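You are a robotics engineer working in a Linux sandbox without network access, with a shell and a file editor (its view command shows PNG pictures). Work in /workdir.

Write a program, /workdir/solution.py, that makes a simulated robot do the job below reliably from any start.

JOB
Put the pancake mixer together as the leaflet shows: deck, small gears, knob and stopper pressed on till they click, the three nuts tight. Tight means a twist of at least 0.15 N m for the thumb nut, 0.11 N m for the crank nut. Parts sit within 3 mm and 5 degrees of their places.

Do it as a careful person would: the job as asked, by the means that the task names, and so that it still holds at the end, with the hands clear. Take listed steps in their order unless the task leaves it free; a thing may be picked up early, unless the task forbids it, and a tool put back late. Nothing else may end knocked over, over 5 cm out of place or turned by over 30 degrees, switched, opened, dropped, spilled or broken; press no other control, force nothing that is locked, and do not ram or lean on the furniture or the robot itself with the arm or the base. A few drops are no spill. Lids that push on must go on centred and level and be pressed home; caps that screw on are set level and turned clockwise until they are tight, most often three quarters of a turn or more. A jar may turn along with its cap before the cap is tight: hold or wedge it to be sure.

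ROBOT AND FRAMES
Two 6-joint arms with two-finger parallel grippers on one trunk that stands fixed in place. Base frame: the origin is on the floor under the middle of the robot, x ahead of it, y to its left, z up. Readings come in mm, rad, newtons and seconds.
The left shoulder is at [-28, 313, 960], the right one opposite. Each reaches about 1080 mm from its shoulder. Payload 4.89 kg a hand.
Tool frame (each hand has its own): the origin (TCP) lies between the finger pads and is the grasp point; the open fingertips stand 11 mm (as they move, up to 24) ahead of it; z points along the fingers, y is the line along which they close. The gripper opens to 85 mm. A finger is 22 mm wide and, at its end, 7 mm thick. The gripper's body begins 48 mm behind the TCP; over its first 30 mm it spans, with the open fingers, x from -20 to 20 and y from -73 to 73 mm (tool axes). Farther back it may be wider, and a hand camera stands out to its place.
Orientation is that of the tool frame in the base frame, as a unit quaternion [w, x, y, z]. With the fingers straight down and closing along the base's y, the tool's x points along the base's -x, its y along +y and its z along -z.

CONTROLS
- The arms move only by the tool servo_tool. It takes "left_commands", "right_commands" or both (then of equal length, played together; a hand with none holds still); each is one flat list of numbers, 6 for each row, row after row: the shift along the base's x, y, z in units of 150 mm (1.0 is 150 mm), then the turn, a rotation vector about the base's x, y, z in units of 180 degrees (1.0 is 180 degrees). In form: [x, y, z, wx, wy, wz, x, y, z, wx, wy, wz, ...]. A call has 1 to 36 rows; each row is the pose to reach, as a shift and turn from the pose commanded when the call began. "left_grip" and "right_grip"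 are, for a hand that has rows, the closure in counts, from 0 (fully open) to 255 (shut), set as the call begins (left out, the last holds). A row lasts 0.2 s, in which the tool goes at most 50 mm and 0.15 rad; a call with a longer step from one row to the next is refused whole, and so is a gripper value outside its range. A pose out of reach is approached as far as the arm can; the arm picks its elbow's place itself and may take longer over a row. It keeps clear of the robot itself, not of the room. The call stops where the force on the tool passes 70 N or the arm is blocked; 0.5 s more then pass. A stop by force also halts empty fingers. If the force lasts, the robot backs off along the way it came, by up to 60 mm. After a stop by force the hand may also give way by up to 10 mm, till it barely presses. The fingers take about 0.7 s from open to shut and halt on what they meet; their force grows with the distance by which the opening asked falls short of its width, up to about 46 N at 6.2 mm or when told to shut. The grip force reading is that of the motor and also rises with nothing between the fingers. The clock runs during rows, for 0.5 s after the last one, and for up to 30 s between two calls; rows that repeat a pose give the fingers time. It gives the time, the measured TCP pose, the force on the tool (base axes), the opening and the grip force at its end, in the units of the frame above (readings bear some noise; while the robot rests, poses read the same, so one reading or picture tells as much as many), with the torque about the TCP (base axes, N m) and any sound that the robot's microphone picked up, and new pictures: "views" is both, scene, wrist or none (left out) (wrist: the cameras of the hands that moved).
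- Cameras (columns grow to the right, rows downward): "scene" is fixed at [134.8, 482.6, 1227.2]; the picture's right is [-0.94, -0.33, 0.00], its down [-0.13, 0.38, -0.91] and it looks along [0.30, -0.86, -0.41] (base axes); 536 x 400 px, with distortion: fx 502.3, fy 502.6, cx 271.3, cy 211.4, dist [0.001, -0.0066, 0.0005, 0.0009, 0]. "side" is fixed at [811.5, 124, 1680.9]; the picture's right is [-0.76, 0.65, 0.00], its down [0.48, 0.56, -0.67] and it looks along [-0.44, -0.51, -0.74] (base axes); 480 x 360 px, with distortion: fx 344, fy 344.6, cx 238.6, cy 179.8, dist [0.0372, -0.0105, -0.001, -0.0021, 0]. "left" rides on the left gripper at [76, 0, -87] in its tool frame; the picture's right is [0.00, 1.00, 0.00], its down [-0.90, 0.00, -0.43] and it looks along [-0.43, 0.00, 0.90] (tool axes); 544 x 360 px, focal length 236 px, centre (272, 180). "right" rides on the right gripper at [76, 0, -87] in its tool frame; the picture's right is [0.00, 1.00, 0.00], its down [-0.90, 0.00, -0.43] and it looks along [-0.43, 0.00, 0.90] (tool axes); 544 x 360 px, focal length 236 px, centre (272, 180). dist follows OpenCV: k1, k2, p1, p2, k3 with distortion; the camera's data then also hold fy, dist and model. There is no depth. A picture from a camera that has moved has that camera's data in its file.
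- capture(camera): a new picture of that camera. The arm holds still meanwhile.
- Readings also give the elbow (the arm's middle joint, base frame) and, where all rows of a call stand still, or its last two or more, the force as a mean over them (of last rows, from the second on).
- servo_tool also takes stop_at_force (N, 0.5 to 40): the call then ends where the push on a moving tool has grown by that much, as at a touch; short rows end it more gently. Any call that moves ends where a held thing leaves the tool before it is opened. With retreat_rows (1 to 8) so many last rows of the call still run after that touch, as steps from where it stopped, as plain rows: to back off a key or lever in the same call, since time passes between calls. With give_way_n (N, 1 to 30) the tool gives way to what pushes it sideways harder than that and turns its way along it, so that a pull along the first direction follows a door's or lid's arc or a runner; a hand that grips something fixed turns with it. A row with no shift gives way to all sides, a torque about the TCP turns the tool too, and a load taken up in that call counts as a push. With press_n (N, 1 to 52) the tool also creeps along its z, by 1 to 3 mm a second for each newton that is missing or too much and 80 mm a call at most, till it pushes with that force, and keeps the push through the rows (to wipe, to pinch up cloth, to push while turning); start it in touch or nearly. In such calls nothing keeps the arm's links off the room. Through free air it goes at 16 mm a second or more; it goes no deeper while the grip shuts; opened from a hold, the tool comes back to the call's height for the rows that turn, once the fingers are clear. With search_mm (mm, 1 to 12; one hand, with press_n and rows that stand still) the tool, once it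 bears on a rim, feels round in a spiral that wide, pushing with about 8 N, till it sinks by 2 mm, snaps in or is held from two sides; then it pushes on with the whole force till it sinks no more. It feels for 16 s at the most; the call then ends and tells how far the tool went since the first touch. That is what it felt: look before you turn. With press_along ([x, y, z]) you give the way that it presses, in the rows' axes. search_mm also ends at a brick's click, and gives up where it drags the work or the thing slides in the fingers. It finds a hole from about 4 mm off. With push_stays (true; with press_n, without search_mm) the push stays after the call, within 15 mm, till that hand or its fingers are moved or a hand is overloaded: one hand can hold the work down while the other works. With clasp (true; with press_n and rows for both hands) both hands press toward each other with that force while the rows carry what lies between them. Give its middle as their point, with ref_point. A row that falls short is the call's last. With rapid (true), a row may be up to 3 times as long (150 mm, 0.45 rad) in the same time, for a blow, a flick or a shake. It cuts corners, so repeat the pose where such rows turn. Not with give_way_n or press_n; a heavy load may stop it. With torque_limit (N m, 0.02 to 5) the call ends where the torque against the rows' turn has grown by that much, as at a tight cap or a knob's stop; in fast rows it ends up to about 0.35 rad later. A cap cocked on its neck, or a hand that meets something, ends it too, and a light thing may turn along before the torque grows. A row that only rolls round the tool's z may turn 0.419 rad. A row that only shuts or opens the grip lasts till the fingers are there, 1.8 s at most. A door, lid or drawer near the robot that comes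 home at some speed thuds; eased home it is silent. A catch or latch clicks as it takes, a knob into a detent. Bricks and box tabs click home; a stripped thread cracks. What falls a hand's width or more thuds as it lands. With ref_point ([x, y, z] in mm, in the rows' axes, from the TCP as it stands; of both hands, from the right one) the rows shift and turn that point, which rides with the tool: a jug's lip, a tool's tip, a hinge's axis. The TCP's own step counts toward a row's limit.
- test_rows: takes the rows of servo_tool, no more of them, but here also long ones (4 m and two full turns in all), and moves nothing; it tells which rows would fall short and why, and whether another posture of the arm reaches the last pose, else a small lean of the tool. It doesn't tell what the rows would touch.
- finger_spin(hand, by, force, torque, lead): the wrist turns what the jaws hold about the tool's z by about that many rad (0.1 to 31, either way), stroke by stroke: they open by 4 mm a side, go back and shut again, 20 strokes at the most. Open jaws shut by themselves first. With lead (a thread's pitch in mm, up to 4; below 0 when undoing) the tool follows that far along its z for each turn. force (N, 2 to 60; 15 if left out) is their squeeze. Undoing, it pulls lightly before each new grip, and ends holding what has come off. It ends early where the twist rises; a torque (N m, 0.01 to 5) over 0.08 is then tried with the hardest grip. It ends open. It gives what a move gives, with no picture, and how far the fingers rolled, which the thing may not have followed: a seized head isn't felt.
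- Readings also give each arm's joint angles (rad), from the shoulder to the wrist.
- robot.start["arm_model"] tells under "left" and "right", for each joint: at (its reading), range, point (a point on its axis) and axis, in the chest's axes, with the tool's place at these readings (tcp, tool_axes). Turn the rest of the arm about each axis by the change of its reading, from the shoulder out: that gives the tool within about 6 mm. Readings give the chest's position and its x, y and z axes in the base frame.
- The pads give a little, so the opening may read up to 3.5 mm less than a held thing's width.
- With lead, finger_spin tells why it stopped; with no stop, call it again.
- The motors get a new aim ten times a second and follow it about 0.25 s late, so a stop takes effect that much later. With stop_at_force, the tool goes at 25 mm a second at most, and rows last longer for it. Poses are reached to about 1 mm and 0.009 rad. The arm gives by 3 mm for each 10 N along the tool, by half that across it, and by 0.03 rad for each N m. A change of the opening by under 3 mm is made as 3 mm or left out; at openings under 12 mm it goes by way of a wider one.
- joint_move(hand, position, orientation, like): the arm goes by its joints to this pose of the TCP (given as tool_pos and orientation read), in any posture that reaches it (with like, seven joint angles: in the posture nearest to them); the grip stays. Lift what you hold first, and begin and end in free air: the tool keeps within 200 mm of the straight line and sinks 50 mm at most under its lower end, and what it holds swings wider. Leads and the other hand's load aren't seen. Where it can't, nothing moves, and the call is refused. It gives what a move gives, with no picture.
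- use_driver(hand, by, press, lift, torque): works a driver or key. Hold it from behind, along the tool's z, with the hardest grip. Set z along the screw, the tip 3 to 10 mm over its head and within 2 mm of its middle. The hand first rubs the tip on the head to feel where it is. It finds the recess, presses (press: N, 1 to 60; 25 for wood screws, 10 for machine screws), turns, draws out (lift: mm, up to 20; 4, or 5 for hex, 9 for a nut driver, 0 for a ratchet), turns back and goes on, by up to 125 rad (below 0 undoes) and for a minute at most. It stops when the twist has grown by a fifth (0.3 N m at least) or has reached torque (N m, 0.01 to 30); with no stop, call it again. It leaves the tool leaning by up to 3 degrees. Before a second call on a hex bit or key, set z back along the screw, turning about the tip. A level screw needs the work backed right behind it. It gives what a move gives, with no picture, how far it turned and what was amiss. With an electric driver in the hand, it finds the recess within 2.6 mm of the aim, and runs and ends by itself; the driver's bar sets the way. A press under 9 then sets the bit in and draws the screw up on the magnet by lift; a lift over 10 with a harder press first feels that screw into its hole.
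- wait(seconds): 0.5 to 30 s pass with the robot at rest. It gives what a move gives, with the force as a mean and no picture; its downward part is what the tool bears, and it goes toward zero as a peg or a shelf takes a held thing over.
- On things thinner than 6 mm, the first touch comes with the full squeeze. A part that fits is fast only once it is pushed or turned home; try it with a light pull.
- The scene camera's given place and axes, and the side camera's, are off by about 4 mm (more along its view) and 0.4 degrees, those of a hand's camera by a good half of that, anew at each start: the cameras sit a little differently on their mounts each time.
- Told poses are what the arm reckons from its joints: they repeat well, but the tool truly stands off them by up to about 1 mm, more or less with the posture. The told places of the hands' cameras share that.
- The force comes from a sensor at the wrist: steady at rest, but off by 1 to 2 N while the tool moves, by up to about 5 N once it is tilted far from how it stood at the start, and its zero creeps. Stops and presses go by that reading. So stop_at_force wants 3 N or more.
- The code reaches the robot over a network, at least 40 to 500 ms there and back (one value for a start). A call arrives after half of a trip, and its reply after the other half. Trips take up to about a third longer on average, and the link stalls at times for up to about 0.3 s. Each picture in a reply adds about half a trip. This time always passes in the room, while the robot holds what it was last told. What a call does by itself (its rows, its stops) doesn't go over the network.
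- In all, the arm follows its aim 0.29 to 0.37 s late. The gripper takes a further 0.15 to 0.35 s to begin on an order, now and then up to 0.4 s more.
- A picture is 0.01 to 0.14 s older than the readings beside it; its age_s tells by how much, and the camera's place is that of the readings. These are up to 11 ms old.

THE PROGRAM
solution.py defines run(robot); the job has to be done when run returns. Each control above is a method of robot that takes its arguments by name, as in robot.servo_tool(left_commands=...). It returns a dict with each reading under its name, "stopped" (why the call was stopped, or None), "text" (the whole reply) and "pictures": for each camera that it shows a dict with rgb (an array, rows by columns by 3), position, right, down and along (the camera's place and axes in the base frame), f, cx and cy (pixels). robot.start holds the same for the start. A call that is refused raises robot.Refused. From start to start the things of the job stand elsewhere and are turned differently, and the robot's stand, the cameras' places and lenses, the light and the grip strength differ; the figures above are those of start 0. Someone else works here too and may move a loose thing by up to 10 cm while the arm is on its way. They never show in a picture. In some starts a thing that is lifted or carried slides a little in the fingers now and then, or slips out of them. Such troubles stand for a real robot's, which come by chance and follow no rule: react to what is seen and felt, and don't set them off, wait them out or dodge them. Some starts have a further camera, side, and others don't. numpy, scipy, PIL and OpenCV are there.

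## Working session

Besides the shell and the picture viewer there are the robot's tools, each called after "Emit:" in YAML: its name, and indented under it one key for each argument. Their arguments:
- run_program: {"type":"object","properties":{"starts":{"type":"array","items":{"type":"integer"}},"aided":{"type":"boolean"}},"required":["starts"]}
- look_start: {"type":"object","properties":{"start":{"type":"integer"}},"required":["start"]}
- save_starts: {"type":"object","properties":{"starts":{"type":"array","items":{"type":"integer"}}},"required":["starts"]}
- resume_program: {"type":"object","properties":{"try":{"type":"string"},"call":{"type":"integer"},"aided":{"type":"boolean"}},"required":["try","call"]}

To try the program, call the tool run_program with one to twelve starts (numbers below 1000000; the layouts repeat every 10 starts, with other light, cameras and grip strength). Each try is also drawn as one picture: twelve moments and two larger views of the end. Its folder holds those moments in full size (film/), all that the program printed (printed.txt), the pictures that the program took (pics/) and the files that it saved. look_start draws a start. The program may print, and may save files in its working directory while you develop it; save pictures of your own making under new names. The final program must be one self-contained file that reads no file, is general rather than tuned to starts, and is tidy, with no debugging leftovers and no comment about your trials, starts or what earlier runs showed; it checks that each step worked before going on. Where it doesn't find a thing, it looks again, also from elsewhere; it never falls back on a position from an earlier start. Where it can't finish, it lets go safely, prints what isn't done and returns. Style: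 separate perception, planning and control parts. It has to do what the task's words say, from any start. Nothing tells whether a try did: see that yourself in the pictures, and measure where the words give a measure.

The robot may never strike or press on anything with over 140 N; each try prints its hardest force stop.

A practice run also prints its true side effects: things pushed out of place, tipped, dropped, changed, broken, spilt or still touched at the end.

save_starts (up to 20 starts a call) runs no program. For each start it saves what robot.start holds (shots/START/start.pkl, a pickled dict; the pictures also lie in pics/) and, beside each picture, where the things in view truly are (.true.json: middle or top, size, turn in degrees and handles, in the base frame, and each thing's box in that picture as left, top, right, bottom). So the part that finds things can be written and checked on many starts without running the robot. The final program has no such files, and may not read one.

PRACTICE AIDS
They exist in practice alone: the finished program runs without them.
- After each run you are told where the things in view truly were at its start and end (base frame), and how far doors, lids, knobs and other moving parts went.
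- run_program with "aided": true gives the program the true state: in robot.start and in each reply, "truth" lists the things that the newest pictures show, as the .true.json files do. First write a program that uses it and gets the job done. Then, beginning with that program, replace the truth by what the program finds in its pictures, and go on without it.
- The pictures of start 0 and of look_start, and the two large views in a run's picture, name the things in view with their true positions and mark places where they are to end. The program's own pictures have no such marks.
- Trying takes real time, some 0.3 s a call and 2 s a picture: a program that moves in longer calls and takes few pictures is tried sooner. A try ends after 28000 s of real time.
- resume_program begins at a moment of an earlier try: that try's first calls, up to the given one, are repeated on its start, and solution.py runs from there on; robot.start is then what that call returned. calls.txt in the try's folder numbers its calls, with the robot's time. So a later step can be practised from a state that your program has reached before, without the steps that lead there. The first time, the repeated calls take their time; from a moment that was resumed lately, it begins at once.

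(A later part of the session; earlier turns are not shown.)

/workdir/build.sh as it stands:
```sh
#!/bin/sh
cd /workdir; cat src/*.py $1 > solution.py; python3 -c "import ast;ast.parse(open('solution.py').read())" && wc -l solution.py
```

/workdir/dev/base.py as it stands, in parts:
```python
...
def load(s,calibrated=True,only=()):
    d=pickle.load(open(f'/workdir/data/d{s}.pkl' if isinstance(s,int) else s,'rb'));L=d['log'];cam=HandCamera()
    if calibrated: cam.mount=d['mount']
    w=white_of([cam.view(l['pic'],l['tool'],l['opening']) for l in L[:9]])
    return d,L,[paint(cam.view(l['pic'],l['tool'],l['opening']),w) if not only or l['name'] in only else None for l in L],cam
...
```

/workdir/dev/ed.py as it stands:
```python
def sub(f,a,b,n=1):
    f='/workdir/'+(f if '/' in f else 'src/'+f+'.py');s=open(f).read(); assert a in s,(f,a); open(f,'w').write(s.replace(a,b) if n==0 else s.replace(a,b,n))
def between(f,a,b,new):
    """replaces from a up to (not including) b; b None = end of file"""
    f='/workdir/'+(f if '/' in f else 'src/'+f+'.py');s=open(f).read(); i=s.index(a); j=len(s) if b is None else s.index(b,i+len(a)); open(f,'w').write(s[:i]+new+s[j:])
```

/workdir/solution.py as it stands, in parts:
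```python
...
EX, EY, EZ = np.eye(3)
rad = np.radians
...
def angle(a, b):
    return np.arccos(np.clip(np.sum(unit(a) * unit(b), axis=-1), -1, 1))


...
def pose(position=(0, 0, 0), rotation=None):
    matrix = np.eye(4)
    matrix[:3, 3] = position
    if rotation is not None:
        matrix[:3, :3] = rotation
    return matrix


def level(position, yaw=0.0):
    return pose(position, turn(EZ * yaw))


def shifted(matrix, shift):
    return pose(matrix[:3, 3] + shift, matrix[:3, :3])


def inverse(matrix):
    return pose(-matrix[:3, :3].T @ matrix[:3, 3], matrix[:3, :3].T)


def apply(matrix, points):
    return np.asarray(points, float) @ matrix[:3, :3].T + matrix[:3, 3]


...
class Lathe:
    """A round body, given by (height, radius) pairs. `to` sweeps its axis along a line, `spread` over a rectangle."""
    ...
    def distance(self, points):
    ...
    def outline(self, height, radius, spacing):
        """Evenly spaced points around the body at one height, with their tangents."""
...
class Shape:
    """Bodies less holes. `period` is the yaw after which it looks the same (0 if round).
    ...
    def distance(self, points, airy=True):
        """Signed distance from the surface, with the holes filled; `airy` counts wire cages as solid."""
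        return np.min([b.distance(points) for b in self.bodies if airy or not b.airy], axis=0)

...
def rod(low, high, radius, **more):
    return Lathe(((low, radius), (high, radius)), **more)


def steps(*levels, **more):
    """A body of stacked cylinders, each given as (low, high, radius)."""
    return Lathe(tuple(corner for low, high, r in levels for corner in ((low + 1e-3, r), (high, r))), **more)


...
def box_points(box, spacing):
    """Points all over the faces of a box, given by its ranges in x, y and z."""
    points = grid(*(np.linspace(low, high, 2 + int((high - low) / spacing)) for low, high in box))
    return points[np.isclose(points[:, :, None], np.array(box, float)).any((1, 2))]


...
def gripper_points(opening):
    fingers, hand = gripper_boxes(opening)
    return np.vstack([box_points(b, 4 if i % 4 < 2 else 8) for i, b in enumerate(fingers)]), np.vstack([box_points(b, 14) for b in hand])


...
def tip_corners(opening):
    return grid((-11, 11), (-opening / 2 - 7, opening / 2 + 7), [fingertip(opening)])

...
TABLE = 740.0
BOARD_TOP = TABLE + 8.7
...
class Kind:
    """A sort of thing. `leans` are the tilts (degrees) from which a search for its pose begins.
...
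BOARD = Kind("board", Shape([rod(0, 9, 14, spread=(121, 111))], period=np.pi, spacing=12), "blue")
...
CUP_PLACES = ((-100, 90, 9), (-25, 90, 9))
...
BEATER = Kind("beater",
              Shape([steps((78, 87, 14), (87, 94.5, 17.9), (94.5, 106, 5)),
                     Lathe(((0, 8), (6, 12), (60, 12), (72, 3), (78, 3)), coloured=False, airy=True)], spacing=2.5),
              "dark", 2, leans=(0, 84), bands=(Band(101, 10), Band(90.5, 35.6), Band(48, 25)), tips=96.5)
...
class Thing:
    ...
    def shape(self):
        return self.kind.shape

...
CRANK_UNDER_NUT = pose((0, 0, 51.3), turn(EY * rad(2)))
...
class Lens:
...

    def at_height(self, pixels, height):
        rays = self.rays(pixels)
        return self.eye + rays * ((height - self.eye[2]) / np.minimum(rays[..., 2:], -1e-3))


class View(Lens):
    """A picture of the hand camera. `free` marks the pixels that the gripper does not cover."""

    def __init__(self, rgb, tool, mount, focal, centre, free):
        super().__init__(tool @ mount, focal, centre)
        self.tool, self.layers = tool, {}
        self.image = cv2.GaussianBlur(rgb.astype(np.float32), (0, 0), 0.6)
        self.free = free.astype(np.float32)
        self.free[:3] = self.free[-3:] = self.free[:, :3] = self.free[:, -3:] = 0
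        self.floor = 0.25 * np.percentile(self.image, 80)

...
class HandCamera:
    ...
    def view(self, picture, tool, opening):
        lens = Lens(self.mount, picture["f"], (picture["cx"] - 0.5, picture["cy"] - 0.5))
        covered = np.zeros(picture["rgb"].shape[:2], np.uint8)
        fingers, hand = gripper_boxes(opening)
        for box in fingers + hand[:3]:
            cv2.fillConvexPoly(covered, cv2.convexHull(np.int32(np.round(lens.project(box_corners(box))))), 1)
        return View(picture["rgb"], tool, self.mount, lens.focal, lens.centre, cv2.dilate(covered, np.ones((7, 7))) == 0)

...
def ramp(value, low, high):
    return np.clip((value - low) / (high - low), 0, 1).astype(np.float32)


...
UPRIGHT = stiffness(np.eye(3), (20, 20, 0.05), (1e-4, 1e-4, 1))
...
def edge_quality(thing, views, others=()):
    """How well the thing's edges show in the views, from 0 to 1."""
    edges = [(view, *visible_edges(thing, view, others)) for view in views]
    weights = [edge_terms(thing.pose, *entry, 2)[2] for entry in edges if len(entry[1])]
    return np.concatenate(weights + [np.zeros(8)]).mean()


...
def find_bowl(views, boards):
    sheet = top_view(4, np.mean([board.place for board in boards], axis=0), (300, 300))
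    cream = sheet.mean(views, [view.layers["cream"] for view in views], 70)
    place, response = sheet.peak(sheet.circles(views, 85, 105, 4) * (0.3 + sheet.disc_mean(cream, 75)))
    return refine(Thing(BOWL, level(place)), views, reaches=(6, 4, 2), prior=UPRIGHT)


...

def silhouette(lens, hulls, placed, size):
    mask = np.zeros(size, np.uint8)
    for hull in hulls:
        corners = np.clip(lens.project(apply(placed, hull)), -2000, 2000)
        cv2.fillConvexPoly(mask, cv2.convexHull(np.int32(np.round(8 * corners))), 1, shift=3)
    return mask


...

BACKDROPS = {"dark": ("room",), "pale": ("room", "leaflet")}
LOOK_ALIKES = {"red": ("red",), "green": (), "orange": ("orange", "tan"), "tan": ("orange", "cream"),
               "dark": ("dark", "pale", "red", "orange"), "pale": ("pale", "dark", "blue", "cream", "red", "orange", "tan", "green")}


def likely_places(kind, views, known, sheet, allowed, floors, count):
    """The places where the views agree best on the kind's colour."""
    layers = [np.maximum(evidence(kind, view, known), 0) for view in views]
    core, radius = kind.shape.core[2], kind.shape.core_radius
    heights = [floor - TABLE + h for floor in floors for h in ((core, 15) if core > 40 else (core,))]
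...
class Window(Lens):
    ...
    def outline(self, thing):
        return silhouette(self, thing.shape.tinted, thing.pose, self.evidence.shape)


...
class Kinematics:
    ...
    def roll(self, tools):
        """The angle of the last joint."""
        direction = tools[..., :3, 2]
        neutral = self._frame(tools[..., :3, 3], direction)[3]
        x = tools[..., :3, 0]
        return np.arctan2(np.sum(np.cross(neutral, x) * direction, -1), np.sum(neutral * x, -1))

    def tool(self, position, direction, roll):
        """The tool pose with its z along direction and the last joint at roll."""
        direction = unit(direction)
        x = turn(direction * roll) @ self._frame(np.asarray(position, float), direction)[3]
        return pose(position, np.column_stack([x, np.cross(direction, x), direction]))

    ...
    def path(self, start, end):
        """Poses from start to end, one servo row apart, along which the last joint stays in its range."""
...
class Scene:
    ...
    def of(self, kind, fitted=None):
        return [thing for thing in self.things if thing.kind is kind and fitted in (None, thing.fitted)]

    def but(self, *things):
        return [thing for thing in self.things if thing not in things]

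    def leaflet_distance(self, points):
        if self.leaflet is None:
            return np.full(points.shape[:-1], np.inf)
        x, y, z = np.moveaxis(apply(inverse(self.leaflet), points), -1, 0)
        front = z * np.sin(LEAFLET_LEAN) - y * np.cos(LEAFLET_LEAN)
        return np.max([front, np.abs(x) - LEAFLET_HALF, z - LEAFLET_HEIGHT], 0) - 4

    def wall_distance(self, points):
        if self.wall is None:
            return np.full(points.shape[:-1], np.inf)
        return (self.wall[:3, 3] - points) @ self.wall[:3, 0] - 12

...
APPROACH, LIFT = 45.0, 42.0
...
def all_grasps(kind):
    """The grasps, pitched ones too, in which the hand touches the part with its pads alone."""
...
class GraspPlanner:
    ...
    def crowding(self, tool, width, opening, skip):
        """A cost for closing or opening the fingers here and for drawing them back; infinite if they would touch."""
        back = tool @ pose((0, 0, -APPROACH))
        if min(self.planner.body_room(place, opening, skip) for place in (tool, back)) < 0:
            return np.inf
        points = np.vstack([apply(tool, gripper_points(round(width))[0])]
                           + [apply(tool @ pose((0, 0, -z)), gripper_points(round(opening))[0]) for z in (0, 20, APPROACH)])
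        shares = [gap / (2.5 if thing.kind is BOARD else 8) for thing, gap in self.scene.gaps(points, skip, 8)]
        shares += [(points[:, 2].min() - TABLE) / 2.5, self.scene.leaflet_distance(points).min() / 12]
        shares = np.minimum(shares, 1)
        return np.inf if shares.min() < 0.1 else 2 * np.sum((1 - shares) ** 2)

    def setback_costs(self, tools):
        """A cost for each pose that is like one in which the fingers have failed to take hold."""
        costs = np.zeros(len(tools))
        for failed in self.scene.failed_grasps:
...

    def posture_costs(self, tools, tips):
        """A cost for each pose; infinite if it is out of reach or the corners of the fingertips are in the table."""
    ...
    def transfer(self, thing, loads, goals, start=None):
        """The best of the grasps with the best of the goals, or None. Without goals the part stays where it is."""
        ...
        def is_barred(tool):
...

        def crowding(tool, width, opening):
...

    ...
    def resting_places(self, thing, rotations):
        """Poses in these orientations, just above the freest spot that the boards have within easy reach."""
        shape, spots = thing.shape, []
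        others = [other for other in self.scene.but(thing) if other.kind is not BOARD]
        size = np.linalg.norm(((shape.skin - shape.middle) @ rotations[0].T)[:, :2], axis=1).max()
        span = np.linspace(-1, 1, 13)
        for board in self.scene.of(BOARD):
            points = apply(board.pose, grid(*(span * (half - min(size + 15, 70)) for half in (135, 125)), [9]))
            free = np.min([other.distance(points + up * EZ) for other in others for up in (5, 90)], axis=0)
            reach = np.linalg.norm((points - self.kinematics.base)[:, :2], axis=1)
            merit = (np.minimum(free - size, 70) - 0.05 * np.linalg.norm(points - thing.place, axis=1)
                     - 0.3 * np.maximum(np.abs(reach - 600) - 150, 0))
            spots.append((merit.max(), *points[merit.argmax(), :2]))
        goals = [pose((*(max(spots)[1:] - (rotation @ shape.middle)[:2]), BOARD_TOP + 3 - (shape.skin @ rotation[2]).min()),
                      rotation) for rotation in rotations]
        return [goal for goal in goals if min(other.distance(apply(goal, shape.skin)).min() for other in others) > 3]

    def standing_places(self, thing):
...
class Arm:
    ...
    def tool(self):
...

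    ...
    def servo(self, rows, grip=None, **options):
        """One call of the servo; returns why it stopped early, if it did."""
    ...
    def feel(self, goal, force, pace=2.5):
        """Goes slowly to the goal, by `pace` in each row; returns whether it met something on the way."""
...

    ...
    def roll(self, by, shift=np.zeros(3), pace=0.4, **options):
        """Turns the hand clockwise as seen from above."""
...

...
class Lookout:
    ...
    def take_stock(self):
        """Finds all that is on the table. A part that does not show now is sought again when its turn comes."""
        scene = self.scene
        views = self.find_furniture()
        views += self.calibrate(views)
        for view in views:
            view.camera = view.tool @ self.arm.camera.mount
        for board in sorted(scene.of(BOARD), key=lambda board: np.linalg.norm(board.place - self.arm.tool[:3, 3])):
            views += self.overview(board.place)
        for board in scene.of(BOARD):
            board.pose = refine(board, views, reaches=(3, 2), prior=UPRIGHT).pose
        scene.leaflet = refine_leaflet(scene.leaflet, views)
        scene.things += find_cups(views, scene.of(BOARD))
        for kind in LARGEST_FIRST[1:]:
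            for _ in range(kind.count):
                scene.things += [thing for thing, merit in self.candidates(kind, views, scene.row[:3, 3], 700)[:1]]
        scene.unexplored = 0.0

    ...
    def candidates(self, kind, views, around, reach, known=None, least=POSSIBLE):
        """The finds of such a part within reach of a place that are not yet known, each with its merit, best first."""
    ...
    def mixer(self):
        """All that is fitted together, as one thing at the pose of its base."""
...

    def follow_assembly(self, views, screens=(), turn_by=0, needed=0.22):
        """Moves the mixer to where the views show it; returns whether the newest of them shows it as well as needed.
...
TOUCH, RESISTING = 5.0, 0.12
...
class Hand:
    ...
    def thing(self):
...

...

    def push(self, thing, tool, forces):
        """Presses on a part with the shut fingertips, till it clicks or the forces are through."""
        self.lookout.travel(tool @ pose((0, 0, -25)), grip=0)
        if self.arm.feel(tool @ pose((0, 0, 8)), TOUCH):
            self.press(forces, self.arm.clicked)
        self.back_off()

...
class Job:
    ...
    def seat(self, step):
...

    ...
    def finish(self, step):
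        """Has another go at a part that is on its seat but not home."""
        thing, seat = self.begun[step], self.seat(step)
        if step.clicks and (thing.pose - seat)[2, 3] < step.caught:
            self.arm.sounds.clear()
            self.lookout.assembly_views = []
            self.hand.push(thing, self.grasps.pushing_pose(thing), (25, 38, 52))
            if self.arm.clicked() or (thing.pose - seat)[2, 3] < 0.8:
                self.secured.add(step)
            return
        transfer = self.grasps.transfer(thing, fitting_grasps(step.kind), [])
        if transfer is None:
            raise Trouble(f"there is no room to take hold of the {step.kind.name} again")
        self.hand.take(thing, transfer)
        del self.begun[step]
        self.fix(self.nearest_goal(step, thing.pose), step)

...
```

```bash
cd /workdir && ./build.sh && python3 - <<'EOF'
import ast,re,collections
s=open('solution.py').read();t=ast.parse(s)
names=set()
for n in ast.walk(t):
    if isinstance(n,(ast.FunctionDef,ast.ClassDef)): names.add(n.name)
    if isinstance(n,ast.Name) and isinstance(n.ctx,ast.Store): names.add(n.id)
    if isinstance(n,ast.Attribute) and isinstance(n.ctx,ast.Store): names.add(n.attr)
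words=collections.Counter(re.findall(r'\w+',s))
print([n for n in names if words[n]<2])
for f in ast.walk(t):
    if isinstance(f,ast.FunctionDef):
        loads={n.id for n in ast.walk(f) if isinstance(n,ast.Name) and isinstance(n.ctx,ast.Load)}
        st={n.id for n in ast.walk(f) if isinstance(n,ast.Name) and isinstance(n.ctx,ast.Store)}|{a.arg for a in f.args.args}
        u=st-loads-{'_','self'}
        if u: print(f.name,u)
EOF
grep -n '.\{121,\}' src/*.py | sed 's/^src\///'
```

```text
2425 solution.py
['at_height']
find_bowl {'response'}
take_stock {'merit'}
push {'thing'}
10_shapes.py:98:        slices = [(b, pair) for b in self.bodies for pair in zip(b.profile, b.profile[1:]) if pair[1][0] - pair[0][0] > 0.1]
12_gripper.py:39:    return np.vstack([box_points(b, 4 if i % 4 < 2 else 8) for i, b in enumerate(fingers)]), np.vstack([box_points(b, 14) for b in hand])
15_parts.py:54:                  Shape([rod(0, 8, 11), rod(8, 19.8, 32, teeth=30), steps((19.8, 37.3, 11), (37.3, 50, 9))], [rod(0, 50, 6.2)],
15_parts.py:62:THUMB_NUT = Kind("thumb nut", Shape([rod(0, 4, 8), Lathe(((4, 11.9), (13.7, 11.9), (16, 11.1)))], [rod(0, 10, 3)], spacing=1.5),
15_parts.py:69:CRANK_NUT = Kind("crank nut", Shape([Lathe(((0, 13.4), (3, 13.4), (4.5, 12.2), (13.7, 12.1), (16, 11.2)))], [rod(0, 10, 3)], spacing=1.5),
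15_parts.py:71:KNOB = Kind("knob", Shape([Lathe(((0, 9.9), (8, 12.3), (20, 13.5), (25, 12.8), (29.7, 11.1)))], [rod(0, 16, 5)], spacing=1.5),
20_fit.py:143:        self.parts, self.telling = [Thing(thing.kind, inverse(things[0].pose) @ thing.pose) for thing in things], telling
22_camera.py:18:        return View(picture["rgb"], tool, self.mount, lens.focal, lens.centre, cv2.dilate(covered, np.ones((7, 7))) == 0)
24_colour.py:29:    warm, bright_warm = (ramp(blue - 0.8 * more, -0.15, -0.3) * ramp(red + more, 0.05, 0.2) * ramp(red + blue, 0.45, 0.25)
24_colour.py:101:        return sum(cv2.filter2D(np.float32(part(total / seen)), -1, np.float32(part(ring))) for part in (np.real, np.imag))
26_room.py:51:    pairs = [[refine(Thing(CUP, board.pose @ level((0, 0, 0), yaw) @ level(place)), views, reaches=(3, 2), prior=UPRIGHT)
26_room.py:73:    fits = [refine(Thing(LEAFLET, leaflet @ level((x, 0, 0), yaw) @ LEAFLET_FACE), views, reaches=(10, 7, 4, 3), prior=UPRIGHT)
28_recognise.py:43:               "dark": ("dark", "pale", "red", "orange"), "pale": ("pale", "dark", "blue", "cream", "red", "orange", "tan", "green")}
28_recognise.py:204:        round_ones = [refine(Thing(kind, level(place - kind.shape.core, yaw)), views, reaches=(8, 5)) for yaw in (0, 2, 4)]
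28_recognise.py:228:    shown = [np.sum(window.evidence * mask) / max(mask.sum(), 1) for window in windows for mask in [window.outline(thing)]]
28_recognise.py:245:    return inverse(view.tool) @ best.pose if edge_quality(best, [view]) > 1.15 * edge_quality(traced, [view]) else load.held
42_scene.py:32:        found = np.min([points[..., 2] - TABLE - self.unexplored, self.leaflet_distance(points), self.wall_distance(points)], 0)
42_scene.py:134:        for lean, side, roll, more in itertools.product(leans, (0, 1.6, -1.6), np.arange(-2.7, 2.8, 0.45), (0, 45, 100)):
42_scene.py:140:                options.append((0.004 * more + 0.25 * lean + 0.02 * abs(roll), kinematics.tool(position, direction, roll)))
42_scene.py:157:        if chosen and abs(kinematics.roll(now) - kinematics.roll(chosen[0])) > abs(kinematics.roll(now) - kinematics.roll(chosen[-1])):
44_grasp.py:108:                           + [apply(tool @ pose((0, 0, -z)), gripper_points(round(opening))[0]) for z in (0, 20, APPROACH)])
44_grasp.py:126:        above = np.min([corners[..., 2] - TABLE] + [board.distance(corners) for board in self.scene.of(BOARD)], axis=(0, -1))
44_grasp.py:139:        costs = self.posture_costs(start @ grips, tips) + self.setback_costs(start @ grips) + [load.cost for load in loads]
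44_grasp.py:143:        at_goals = np.column_stack([self.posture_costs(goal @ grips[usable], tips[usable]) for goal in goals] or [0 * usable])
44_grasp.py:171:                    if total < least and not any(is_barred(end @ grips[index]) for end in [start] + goals[column:column + 1]):
44_grasp.py:180:        return min(tools, key=lambda tool: self.crowding(tool, 0, 0, [thing]) + self.posture_costs(tool, tip_corners(0)))
44_grasp.py:195:        goals = [pose((*(max(spots)[1:] - (rotation @ shape.middle)[:2]), BOARD_TOP + 3 - (shape.skin @ rotation[2]).min()),
44_grasp.py:203:        """New poses in which the part lies with its top roughly towards the robot, from where the hand can come at it."""
44_grasp.py:210:                if angle(goal[:3, 2], axis) > rad(20) or np.linalg.norm(apply(goal, thing.shape.core) - thing.place) > 50]
60_arm.py:20:    return int(np.interp(opening, (0, 8.4, 18.4, 24.8, 32.4, 45.2, 54.8, 72.4, 85), (255, 230, 200, 180, 160, 120, 90, 40, 0)))
60_arm.py:110:        return self.servo(np.outer(np.arange(1, count + 1) / count, np.r_[shift / 150, -by / np.pi * EZ]).ravel().tolist(), **options)
62_eyes.py:113:        return [TABLE, BOARD_TOP] + [thing.pose[2, 3] + top for kind, top in tops for thing in self.scene.of(kind, True)]
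62_eyes.py:144:                views = self.views_around(found.place, 170 + 1.1 * thing.shape.radius, 4, leans=(0.2, 0.55), skip=[thing])
62_eyes.py:208:            turned = [Thing(mixer.kind, rough @ level((0, 0, 0), yaw)) for yaw in rad(np.arange(-turn_by, turn_by + 1, 3))]
62_eyes.py:224:            if len(views) > 1 and (self.follow_assembly(views, (), 15, 0.4) or self.follow_assembly(views, (), 87, needed)):
62_eyes.py:238:        fits = [with_best_phase(Thing(thing.kind, shifted(thing.pose, up * EZ)), views, others, reaches=(4, 3, 2), prior=prior)
62_eyes.py:250:        turned = [Thing(CRANK, self.base().pose @ level((0, 0, 0), yaw) @ CRANK_UNDER_NUT) for yaw in rad(np.arange(0, 360, 3))]
64_hand.py:162:            met = above > 20 and arm.feel(shifted(aim, 14 * up), TOUCH, pace=4) or arm.feel(shifted(aim, -7 * up), TOUCH, pace=1.5)
64_hand.py:221:        """Runs the nut down its thread, the last turns slowly, and tightens it; returns whether the twist was reached."""
70_job.py:9:    """Works through the steps. `begun` holds the parts that are on the mixer, `secured` the steps that clicked or are tight."""
70_job.py:64:            transfer = self.grasps.transfer(thing, all_grasps(BEATER), [shifted(goal, 7 * EZ) for goal in self.goals(step)], start)
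70_job.py:105:        for move, height in ((hand.carry, top + 14 + hand.load.slack - self.seat(step)[2, 3]), (hand.sink, step.entry + 6)):
70_job.py:149:            scene.things = scene.but(*(other for other in scene.of(step.kind, False) if other.distance(thing.place) < 3)) + [thing]
70_job.py:153:        """Looks at the part's seat; returns whether it is home there. One that is off its seat counts as loose again."""
```

```bash
cd /workdir && cp solution.py tmp/before.py && python3 - <<'EOF'
import sys;sys.path.insert(0,'dev')
from ed import *
S=sub
S('10_shapes',"slices = [(b, pair) for b in self.bodies for pair in zip(b.profile, b.profile[1:]) if pair[1][0] - pair[0][0] > 0.1]","slices = [(b, pair) for b in self.bodies for pair in zip(b.profile, b.profile[1:])\n                  if pair[1][0] - pair[0][0] > 0.1]")
S('12_gripper',"    return np.vstack([box_points(b, 4 if i % 4 < 2 else 8) for i, b in enumerate(fingers)]), np.vstack([box_points(b, 14) for b in hand])","    return (np.vstack([box_points(b, 4 if i % 4 < 2 else 8) for i, b in enumerate(fingers)]),\n            np.vstack([box_points(b, 14) for b in hand]))")
S('15_parts',"steps((19.8, 37.3, 11), (37.3, 50, 9))], [rod(0, 50, 6.2)],\n                        period=rad(12)),","steps((19.8, 37.3, 11), (37.3, 50, 9))],\n                        [rod(0, 50, 6.2)], period=rad(12)),")
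S('15_parts','THUMB_NUT = Kind("thumb nut", Shape(','THUMB_NUT = Kind("thumb nut",\n                 Shape(')
S('15_parts','CRANK_NUT = Kind("crank nut", Shape([Lathe(((0, 13.4), (3, 13.4), (4.5, 12.2), (13.7, 12.1), (16, 11.2)))], [rod(0, 10, 3)], spacing=1.5),','CRANK_NUT = Kind("crank nut",\n                 Shape([Lathe(((0, 13.4), (3, 13.4), (4.5, 12.2), (13.7, 12.1), (16, 11.2)))], [rod(0, 10, 3)],\n                       spacing=1.5),')
S('15_parts','KNOB = Kind("knob", Shape(','KNOB = Kind("knob",\n            Shape(')
S('20_fit',"        self.parts, self.telling = [Thing(thing.kind, inverse(things[0].pose) @ thing.pose) for thing in things], telling","        self.parts = [Thing(thing.kind, inverse(things[0].pose) @ thing.pose) for thing in things]\n        self.telling = telling")
between('20_fit','\n    def at_height(','\n\nclass View','')
S('22_camera','        return View(picture["rgb"], tool, self.mount, lens.focal, lens.centre, cv2.dilate(covered, np.ones((7, 7))) == 0)','        free = cv2.dilate(covered, np.ones((7, 7))) == 0\n        return View(picture["rgb"], tool, self.mount, lens.focal, lens.centre, free)')
S('24_colour',"* ramp(red + more, 0.05, 0.2) * ramp(red + blue, 0.45, 0.25)\n                         for more","* ramp(red + more, 0.05, 0.2)\n                         * ramp(red + blue, 0.45, 0.25) for more")
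S('24_colour',"np.float32(part(ring))) for part in","np.float32(part(ring)))\n                   for part in")
S('26_room',"views, reaches=(3, 2), prior=UPRIGHT)\n              for place in CUP_PLACES]","views, (), (3, 2), UPRIGHT)\n              for place in CUP_PLACES]")
S('26_room',"views, reaches=(10, 7, 4, 3), prior=UPRIGHT)","views, (), (10, 7, 4, 3), UPRIGHT)")
S('26_room',"place, response = sheet.peak","place, _ = sheet.peak")
S('28_recognise','''BACKDROPS = {"dark": ("room",), "pale": ("room", "leaflet")}
LOOK_ALIKES = {"red": ("red",), "green": (), "orange": ("orange", "tan"), "tan": ("orange", "cream"),
               "dark": ("dark", "pale", "red", "orange"), "pale": ("pale", "dark", "blue", "cream", "red", "orange", "tan", "green")}


''','')
S('28_recognise','''=

\ndef silhouette''','''=

BACKDROPS = {"dark": ("room",), "pale": ("room", "leaflet")}
LOOK_ALIKES = {"red": ("red",), "green": (), "orange": ("orange", "tan"), "tan": ("orange", "cream"),
               "dark": ("dark", "pale", "red", "orange"),
               "pale": ("pale", "dark", "blue", "cream", "red", "orange", "tan", "green")}


def silhouette''')
S('28_recognise',"views, reaches=(8, 5)) for yaw in (0, 2, 4)]","views, reaches=(8, 5))\n                      for yaw in (0, 2, 4)]")
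S('28_recognise',"""    shown = [np.sum(window.evidence * mask) / max(mask.sum(), 1) for window in windows for mask in [window.outline(thing)]]
    return bool(shown) and shown[-1] < -0.45""","""    if not windows:
        return False
    mask = windows[-1].outline(thing)
    return np.sum(windows[-1].evidence * mask) / max(mask.sum(), 1) < -0.45""")
S('28_recognise',"    return inverse(view.tool) @ best.pose if edge_quality(best, [view]) > 1.15 * edge_quality(traced, [view]) else load.held","    has_slid = edge_quality(best, [view]) > 1.15 * edge_quality(traced, [view])\n    return inverse(view.tool) @ best.pose if has_slid else load.held")
S('42_scene',"self.leaflet_distance(points), self.wall_distance(points)], 0)","self.leaflet_distance(points),\n                        self.wall_distance(points)], 0)")
S('42_scene',"        for lean, side, roll, more in itertools.product(leans, (0, 1.6, -1.6), np.arange(-2.7, 2.8, 0.45), (0, 45, 100)):","        for lean, side, roll, more in itertools.product(leans, (0, 1.6, -1.6), np.arange(-2.7, 2.8, 0.45),\n                                                        (0, 45, 100)):")
S('42_scene',"                options.append((0.004 * more + 0.25 * lean + 0.02 * abs(roll), kinematics.tool(position, direction, roll)))","                cost = 0.004 * more + 0.25 * lean + 0.02 * abs(roll)\n                options.append((cost, kinematics.tool(position, direction, roll)))")
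S('42_scene',"""        if chosen and abs(kinematics.roll(now) - kinematics.roll(chosen[0])) > abs(kinematics.roll(now) - kinematics.roll(chosen[-1])):
            chosen.reverse()
        return chosen""","""        to_roll = [abs(kinematics.roll(now) - kinematics.roll(tool)) for tool in chosen]
        return chosen[::-1] if chosen and to_roll[0] > to_roll[-1] else chosen""")
S('44_grasp',"""        points = np.vstack([apply(tool, gripper_points(round(width))[0])]
                           + [apply(tool @ pose((0, 0, -z)), gripper_points(round(opening))[0]) for z in (0, 20, APPROACH)])""","""        shut, opened = (gripper_points(round(gap))[0] for gap in (width, opening))
        points = apply(tool, np.vstack([shut] + [opened - z * EZ for z in (0, 20, APPROACH)]))""")
S('44_grasp',"        above = np.min([corners[..., 2] - TABLE] + [board.distance(corners) for board in self.scene.of(BOARD)], axis=(0, -1))","        above = np.min([corners[..., 2] - TABLE] + [board.distance(corners) for board in self.scene.of(BOARD)],\n                       axis=(0, -1))")
S('44_grasp',"self.setback_costs(start @ grips) + [load.cost for load in loads]","self.setback_costs(start @ grips)\n        costs += [load.cost for load in loads]")
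S('44_grasp',"for goal in goals] or [0 * usable])","for goal in goals]\n                                   or [0 * usable])")
S('44_grasp',"                    if total < least and not any(is_barred(end @ grips[index]) for end in [start] + goals[column:column + 1]):","                    ends = [start] + goals[column:column + 1]\n                    if total < least and not any(is_barred(end @ grips[index]) for end in ends):")
S('44_grasp',"        return min(tools, key=lambda tool: self.crowding(tool, 0, 0, [thing]) + self.posture_costs(tool, tip_corners(0)))","        costs = [self.crowding(tool, 0, 0, [thing]) + self.posture_costs(tool, tip_corners(0)) for tool in tools]\n        return tools[np.argmin(costs)]")
S('44_grasp',"""        goals = [pose((*(max(spots)[1:] - (rotation @ shape.middle)[:2]), BOARD_TOP + 3 - (shape.skin @ rotation[2]).min()),
                      rotation) for rotation in rotations]""","""        spot = np.r_[max(spots)[1:], BOARD_TOP + 3]
        goals = [pose(spot - np.r_[(rotation @ shape.middle)[:2], (shape.skin @ rotation[2]).min()], rotation)
                 for rotation in rotations]""")
S('44_grasp',"New poses in which the part lies with its top roughly towards the robot, from where the hand can come at it.","New poses in which the part lies with its top roughly towards the robot, where the hand can come at it.")
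S('44_grasp',"""        return [goal for goal in goals
                if angle(goal[:3, 2], axis) > rad(20) or np.linalg.norm(apply(goal, thing.shape.core) - thing.place) > 50]""","""        return [goal for goal in goals if angle(goal[:3, 2], axis) > rad(20)
                or np.linalg.norm(apply(goal, thing.shape.core) - thing.place) > 50]""")
S('60_arm',"    return int(np.interp(opening, (0, 8.4, 18.4, 24.8, 32.4, 45.2, 54.8, 72.4, 85), (255, 230, 200, 180, 160, 120, 90, 40, 0)))","    return int(np.interp(opening, (0, 8.4, 18.4, 24.8, 32.4, 45.2, 54.8, 72.4, 85),\n                         (255, 230, 200, 180, 160, 120, 90, 40, 0)))")
S('60_arm',"        return self.servo(np.outer(np.arange(1, count + 1) / count, np.r_[shift / 150, -by / np.pi * EZ]).ravel().tolist(), **options)","        rows = np.outer(np.arange(1, count + 1) / count, np.r_[shift / 150, -by / np.pi * EZ])\n        return self.servo(rows.ravel().tolist(), **options)")
S('62_eyes',"        return [TABLE, BOARD_TOP] + [thing.pose[2, 3] + top for kind, top in tops for thing in self.scene.of(kind, True)]","        on_mixer = [thing.pose[2, 3] + top for kind, top in tops for thing in self.scene.of(kind, True)]\n        return [TABLE, BOARD_TOP] + on_mixer")
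S('62_eyes',"4, leans=(0.2, 0.55), skip=[thing])","4, leans=(0.2, 0.55),\n                                          skip=[thing])")
S('62_eyes',"            turned = [Thing(mixer.kind, rough @ level((0, 0, 0), yaw)) for yaw in rad(np.arange(-turn_by, turn_by + 1, 3))]","            turned = [Thing(mixer.kind, rough @ level((0, 0, 0), yaw))\n                      for yaw in rad(np.arange(-turn_by, turn_by + 1, 3))]")
S('62_eyes',"(self.follow_assembly(views, (), 15, 0.4) or self.follow_assembly(views, (), 87, needed)):","(self.follow_assembly(views, (), 15, 0.4)\n                                   or self.follow_assembly(views, (), 87, needed)):")
S('62_eyes',"views, others, reaches=(4, 3, 2), prior=prior)\n                for up in","views, others,\n                                reaches=(4, 3, 2), prior=prior) for up in")
S('62_eyes',"@ CRANK_UNDER_NUT) for yaw in","@ CRANK_UNDER_NUT)\n                  for yaw in")
S('62_eyes',"[thing for thing, merit in self.candidates(kind, views, scene.row","[thing for thing, _ in self.candidates(kind, views, scene.row")
S('64_hand',"met = above > 20 and arm.feel(shifted(aim, 14 * up), TOUCH, pace=4) or arm.feel(shifted(aim, -7 * up), TOUCH, pace=1.5)","met = (above > 20 and arm.feel(shifted(aim, 14 * up), TOUCH, pace=4)\n                   or arm.feel(shifted(aim, -7 * up), TOUCH, pace=1.5))")
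S('64_hand',"Runs the nut down its thread, the last turns slowly, and tightens it; returns whether the twist was reached.","Runs the nut down its thread, the last turns slowly, and tightens it; returns whether it is tight.")
S('64_hand',"def push(self, thing, tool, forces):","def push(self, tool, forces):")
S('70_job',"self.hand.push(thing, self.grasps","self.hand.push(self.grasps")
S('70_job','"""Works through the steps. `begun` holds the parts that are on the mixer, `secured` the steps that clicked or are tight."""','"""Works through the steps.\n\n    `begun` holds the parts that are on the mixer, `secured` the steps whose part has clicked or is tight.\n    """')
S('70_job',"            transfer = self.grasps.transfer(thing, all_grasps(BEATER), [shifted(goal, 7 * EZ) for goal in self.goals(step)], start)","            goals = [shifted(goal, 7 * EZ) for goal in self.goals(step)]\n            transfer = self.grasps.transfer(thing, all_grasps(BEATER), goals, start)")
S('70_job',"        for move, height in ((hand.carry, top + 14 + hand.load.slack - self.seat(step)[2, 3]), (hand.sink, step.entry + 6)):","        aloft = top + 14 + hand.load.slack - self.seat(step)[2, 3]\n        for move, height in ((hand.carry, aloft), (hand.sink, step.entry + 6)):")
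S('70_job',"            scene.things = scene.but(*(other for other in scene.of(step.kind, False) if other.distance(thing.place) < 3)) + [thing]","            doubles = [other for other in scene.of(step.kind, False) if other.distance(thing.place) < 3]\n            scene.things = scene.but(*doubles) + [thing]")
S('70_job',"Looks at the part's seat; returns whether it is home there. One that is off its seat counts as loose again.","Looks at the part's seat; returns whether it is home there. One that is off it counts as loose again.")
S('10_shapes','def steps(','def stack(');S('15_parts','steps(','stack(',0)
EOF
cat > build.sh <<'EOF'
#!/bin/sh
cd /workdir; python3 - $1 <<'PY'
import ast,glob,sys
s='\n\n\n'.join(open(f).read().strip('\n') for f in sorted(glob.glob('src/*.py'))+sys.argv[1:])+'\n'
ast.parse(s);open('solution.py','w').write(s);print(s.count('\n'),'lines')
PY
EOF
./build.sh; grep -n '.\{121,\}' solution.py; grep -n "steps(" solution.py dev/trace.py; python3 - <<'EOF'
import ast,difflib
a,b=(ast.unparse(ast.parse(open(f).read())).splitlines() for f in('/workdir/tmp/before.py','/workdir/solution.py'))
print('\n'.join(l[:190] for l in difflib.unified_diff(a,b,n=0,lineterm='') if not l.startswith('@@') and 'Kind(' not in l))
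EOF
```

```text
2463 lines
--- 
+++ 
-def steps(*levels, **more):
+def stack(*levels, **more):
-
-    def at_height(self, pixels, height):
-        rays = self.rays(pixels)
-        return self.eye + rays * ((height - self.eye[2]) / np.minimum(rays[..., 2:], -0.001))
-        self.parts, self.telling = ([Thing(thing.kind, inverse(things[0].pose) @ thing.pose) for thing in things], telling)
+        self.parts = [Thing(thing.kind, inverse(things[0].pose) @ thing.pose) for thing in things]
+        self.telling = telling
-        return View(picture['rgb'], tool, self.mount, lens.focal, lens.centre, cv2.dilate(covered, np.ones((7, 7))) == 0)
+        free = cv2.dilate(covered, np.ones((7, 7))) == 0
+        return View(picture['rgb'], tool, self.mount, lens.focal, lens.centre, free)
-    place, response = sheet.peak(sheet.circles(views, 85, 105, 4) * (0.3 + sheet.disc_mean(cream, 75)))
+    place, _ = sheet.peak(sheet.circles(views, 85, 105, 4) * (0.3 + sheet.disc_mean(cream, 75)))
-    pairs = [[refine(Thing(CUP, board.pose @ level((0, 0, 0), yaw) @ level(place)), views, reaches=(3, 2), prior=UPRIGHT) for place in CUP_PLACES] for board in boards for yaw in (0, np.pi)]
+    pairs = [[refine(Thing(CUP, board.pose @ level((0, 0, 0), yaw) @ level(place)), views, (), (3, 2), UPRIGHT) for place in CUP_PLACES] for board in boards for yaw in (0, np.pi)]
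-    fits = [refine(Thing(LEAFLET, leaflet @ level((x, 0, 0), yaw) @ LEAFLET_FACE), views, reaches=(10, 7, 4, 3), prior=UPRIGHT) for x in (-14, 0, 14) for yaw in (0, 0.06)]
+    fits = [refine(Thing(LEAFLET, leaflet @ level((x, 0, 0), yaw) @ LEAFLET_FACE), views, (), (10, 7, 4, 3), UPRIGHT) for x in (-14, 0, 14) for yaw in (0, 0.06)]
+BACKDROPS = {'dark': ('room',), 'pale': ('room', 'leaflet')}
+LOOK_ALIKES = {'red': ('red',), 'green': (), 'orange': ('orange', 'tan'), 'tan': ('orange', 'cream'), 'dark': ('dark', 'pale', 'red', 'orange'), 'pale': ('pale', 'dark', 'blue', 'cream', 'r
-BACKDROPS = {'dark': ('room',), 'pale': ('room', 'leaflet')}
-LOOK_ALIKES = {'red': ('red',), 'green': (), 'orange': ('orange', 'tan'), 'tan': ('orange', 'cream'), 'dark': ('dark', 'pale', 'red', 'orange'), 'pale': ('pale', 'dark', 'blue', 'cream', 'r
-    shown = [np.sum(window.evidence * mask) / max(mask.sum(), 1) for window in windows for mask in [window.outline(thing)]]
-    return bool(shown) and shown[-1] < -0.45
+    if not windows:
+        return False
+    mask = windows[-1].outline(thing)
+    return np.sum(windows[-1].evidence * mask) / max(mask.sum(), 1) < -0.45
-    return inverse(view.tool) @ best.pose if edge_quality(best, [view]) > 1.15 * edge_quality(traced, [view]) else load.held
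+    has_slid = edge_quality(best, [view]) > 1.15 * edge_quality(traced, [view])
+    return inverse(view.tool) @ best.pose if has_slid else load.held
-                options.append((0.004 * more + 0.25 * lean + 0.02 * abs(roll), kinematics.tool(position, direction, roll)))
+                cost = 0.004 * more + 0.25 * lean + 0.02 * abs(roll)
+                options.append((cost, kinematics.tool(position, direction, roll)))
-        if chosen and abs(kinematics.roll(now) - kinematics.roll(chosen[0])) > abs(kinematics.roll(now) - kinematics.roll(chosen[-1])):
-            chosen.reverse()
-        return chosen
+        to_roll = [abs(kinematics.roll(now) - kinematics.roll(tool)) for tool in chosen]
+        return chosen[::-1] if chosen and to_roll[0] > to_roll[-1] else chosen
-        points = np.vstack([apply(tool, gripper_points(round(width))[0])] + [apply(tool @ pose((0, 0, -z)), gripper_points(round(opening))[0]) for z in (0, 20, APPROACH)])
+        shut, opened = (gripper_points(round(gap))[0] for gap in (width, opening))
+        points = apply(tool, np.vstack([shut] + [opened - z * EZ for z in (0, 20, APPROACH)]))
-        costs = self.posture_costs(start @ grips, tips) + self.setback_costs(start @ grips) + [load.cost for load in loads]
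+        costs = self.posture_costs(start @ grips, tips) + self.setback_costs(start @ grips)
+        costs += [load.cost for load in loads]
-                    if total < least and (not any((is_barred(end @ grips[index]) for end in [start] + goals[column:column + 1]))):
+                    ends = [start] + goals[column:column + 1]
+                    if total < least and (not any((is_barred(end @ grips[index]) for end in ends))):
-        return min(tools, key=lambda tool: self.crowding(tool, 0, 0, [thing]) + self.posture_costs(tool, tip_corners(0)))
+        costs = [self.crowding(tool, 0, 0, [thing]) + self.posture_costs(tool, tip_corners(0)) for tool in tools]
+        return tools[np.argmin(costs)]
-        goals = [pose((*max(spots)[1:] - (rotation @ shape.middle)[:2], BOARD_TOP + 3 - (shape.skin @ rotation[2]).min()), rotation) for rotation in rotations]
+        spot = np.r_[max(spots)[1:], BOARD_TOP + 3]
+        goals = [pose(spot - np.r_[(rotation @ shape.middle)[:2], (shape.skin @ rotation[2]).min()], rotation) for rotation in rotations]
-        """New poses in which the part lies with its top roughly towards the robot, from where the hand can come at it."""
+        """New poses in which the part lies with its top roughly towards the robot, where the hand can come at it."""
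-        return self.servo(np.outer(np.arange(1, count + 1) / count, np.r_[shift / 150, -by / np.pi * EZ]).ravel().tolist(), **options)
+        rows = np.outer(np.arange(1, count + 1) / count, np.r_[shift / 150, -by / np.pi * EZ])
+        return self.servo(rows.ravel().tolist(), **options)
-                scene.things += [thing for thing, merit in self.candidates(kind, views, scene.row[:3, 3], 700)[:1]]
+                scene.things += [thing for thing, _ in self.candidates(kind, views, scene.row[:3, 3], 700)[:1]]
-        return [TABLE, BOARD_TOP] + [thing.pose[2, 3] + top for kind, top in tops for thing in self.scene.of(kind, True)]
+        on_mixer = [thing.pose[2, 3] + top for kind, top in tops for thing in self.scene.of(kind, True)]
+        return [TABLE, BOARD_TOP] + on_mixer
-    def push(self, thing, tool, forces):
+    def push(self, tool, forces):
-        """Runs the nut down its thread, the last turns slowly, and tightens it; returns whether the twist was reached."""
+        """Runs the nut down its thread, the last turns slowly, and tightens it; returns whether it is tight."""
-    """Works through the steps. `begun` holds the parts that are on the mixer, `secured` the steps that clicked or are tight."""
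+    """Works through the steps.
+
+    `begun` holds the parts that are on the mixer, `secured` the steps whose part has clicked or is tight.
+    """
-            transfer = self.grasps.transfer(thing, all_grasps(BEATER), [shifted(goal, 7 * EZ) for goal in self.goals(step)], start)
+            goals = [shifted(goal, 7 * EZ) for goal in self.goals(step)]
+            transfer = self.grasps.transfer(thing, all_grasps(BEATER), goals, start)
-        for move, height in ((hand.carry, top + 14 + hand.load.slack - self.seat(step)[2, 3]), (hand.sink, step.entry + 6)):
+        aloft = top + 14 + hand.load.slack - self.seat(step)[2, 3]
+        for move, height in ((hand.carry, aloft), (hand.sink, step.entry + 6)):
-            self.hand.push(thing, self.grasps.pushing_pose(thing), (25, 38, 52))
+            self.hand.push(self.grasps.pushing_pose(thing), (25, 38, 52))
-            scene.things = scene.but(*(other for other in scene.of(step.kind, False) if other.distance(thing.place) < 3)) + [thing]
+            doubles = [other for other in scene.of(step.kind, False) if other.distance(thing.place) < 3]
+            scene.things = scene.but(*doubles) + [thing]
-        """Looks at the part's seat; returns whether it is home there. One that is off its seat counts as loose again."""
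+        """Looks at the part's seat; returns whether it is home there. One that is off it counts as loose again."""
```

```bash
cd /workdir && ./build.sh && rm -rf keep/src_024 && cp -r src keep/src_024 && cp solution.py keep/solution_024.py && md5sum solution.py && df -h /workdir | tail -1 && grep -c -i -E "truth|pickle|open\(" solution.py; (cd dev && timeout 500 python3 t15.py 2 2>&1 | tail -15)
```

```text
2463 lines
043d62027c2498d7b1155d46fc78fd35  solution.py
/dev/vda        252G  6.6G   75G   9% /
0
2 leaflet [-0.  2.] 0.4
2 fit beater tilt 86 band 1 pitch 60 off 7 depth 7.0 open+14 steep 26 60 crowd [ 0. inf] 8.9s
2 LAY beater tilt 86 band 0 pitch 90 off 7 depth 14.0 open+14 steep 4 4 crowd [0. 0.] 9.9s
2 fit beater tilt 86 band 0 pitch 30 off 4 depth 3.0 open+14 steep 56 30 crowd [0.   0.89] 8.0s
2 fit crank nut tilt 0 band 0 pitch 0 off 0 depth 5.5 open+8 steep 0 0 crowd [0.49 0.3 ] 0.4s
```

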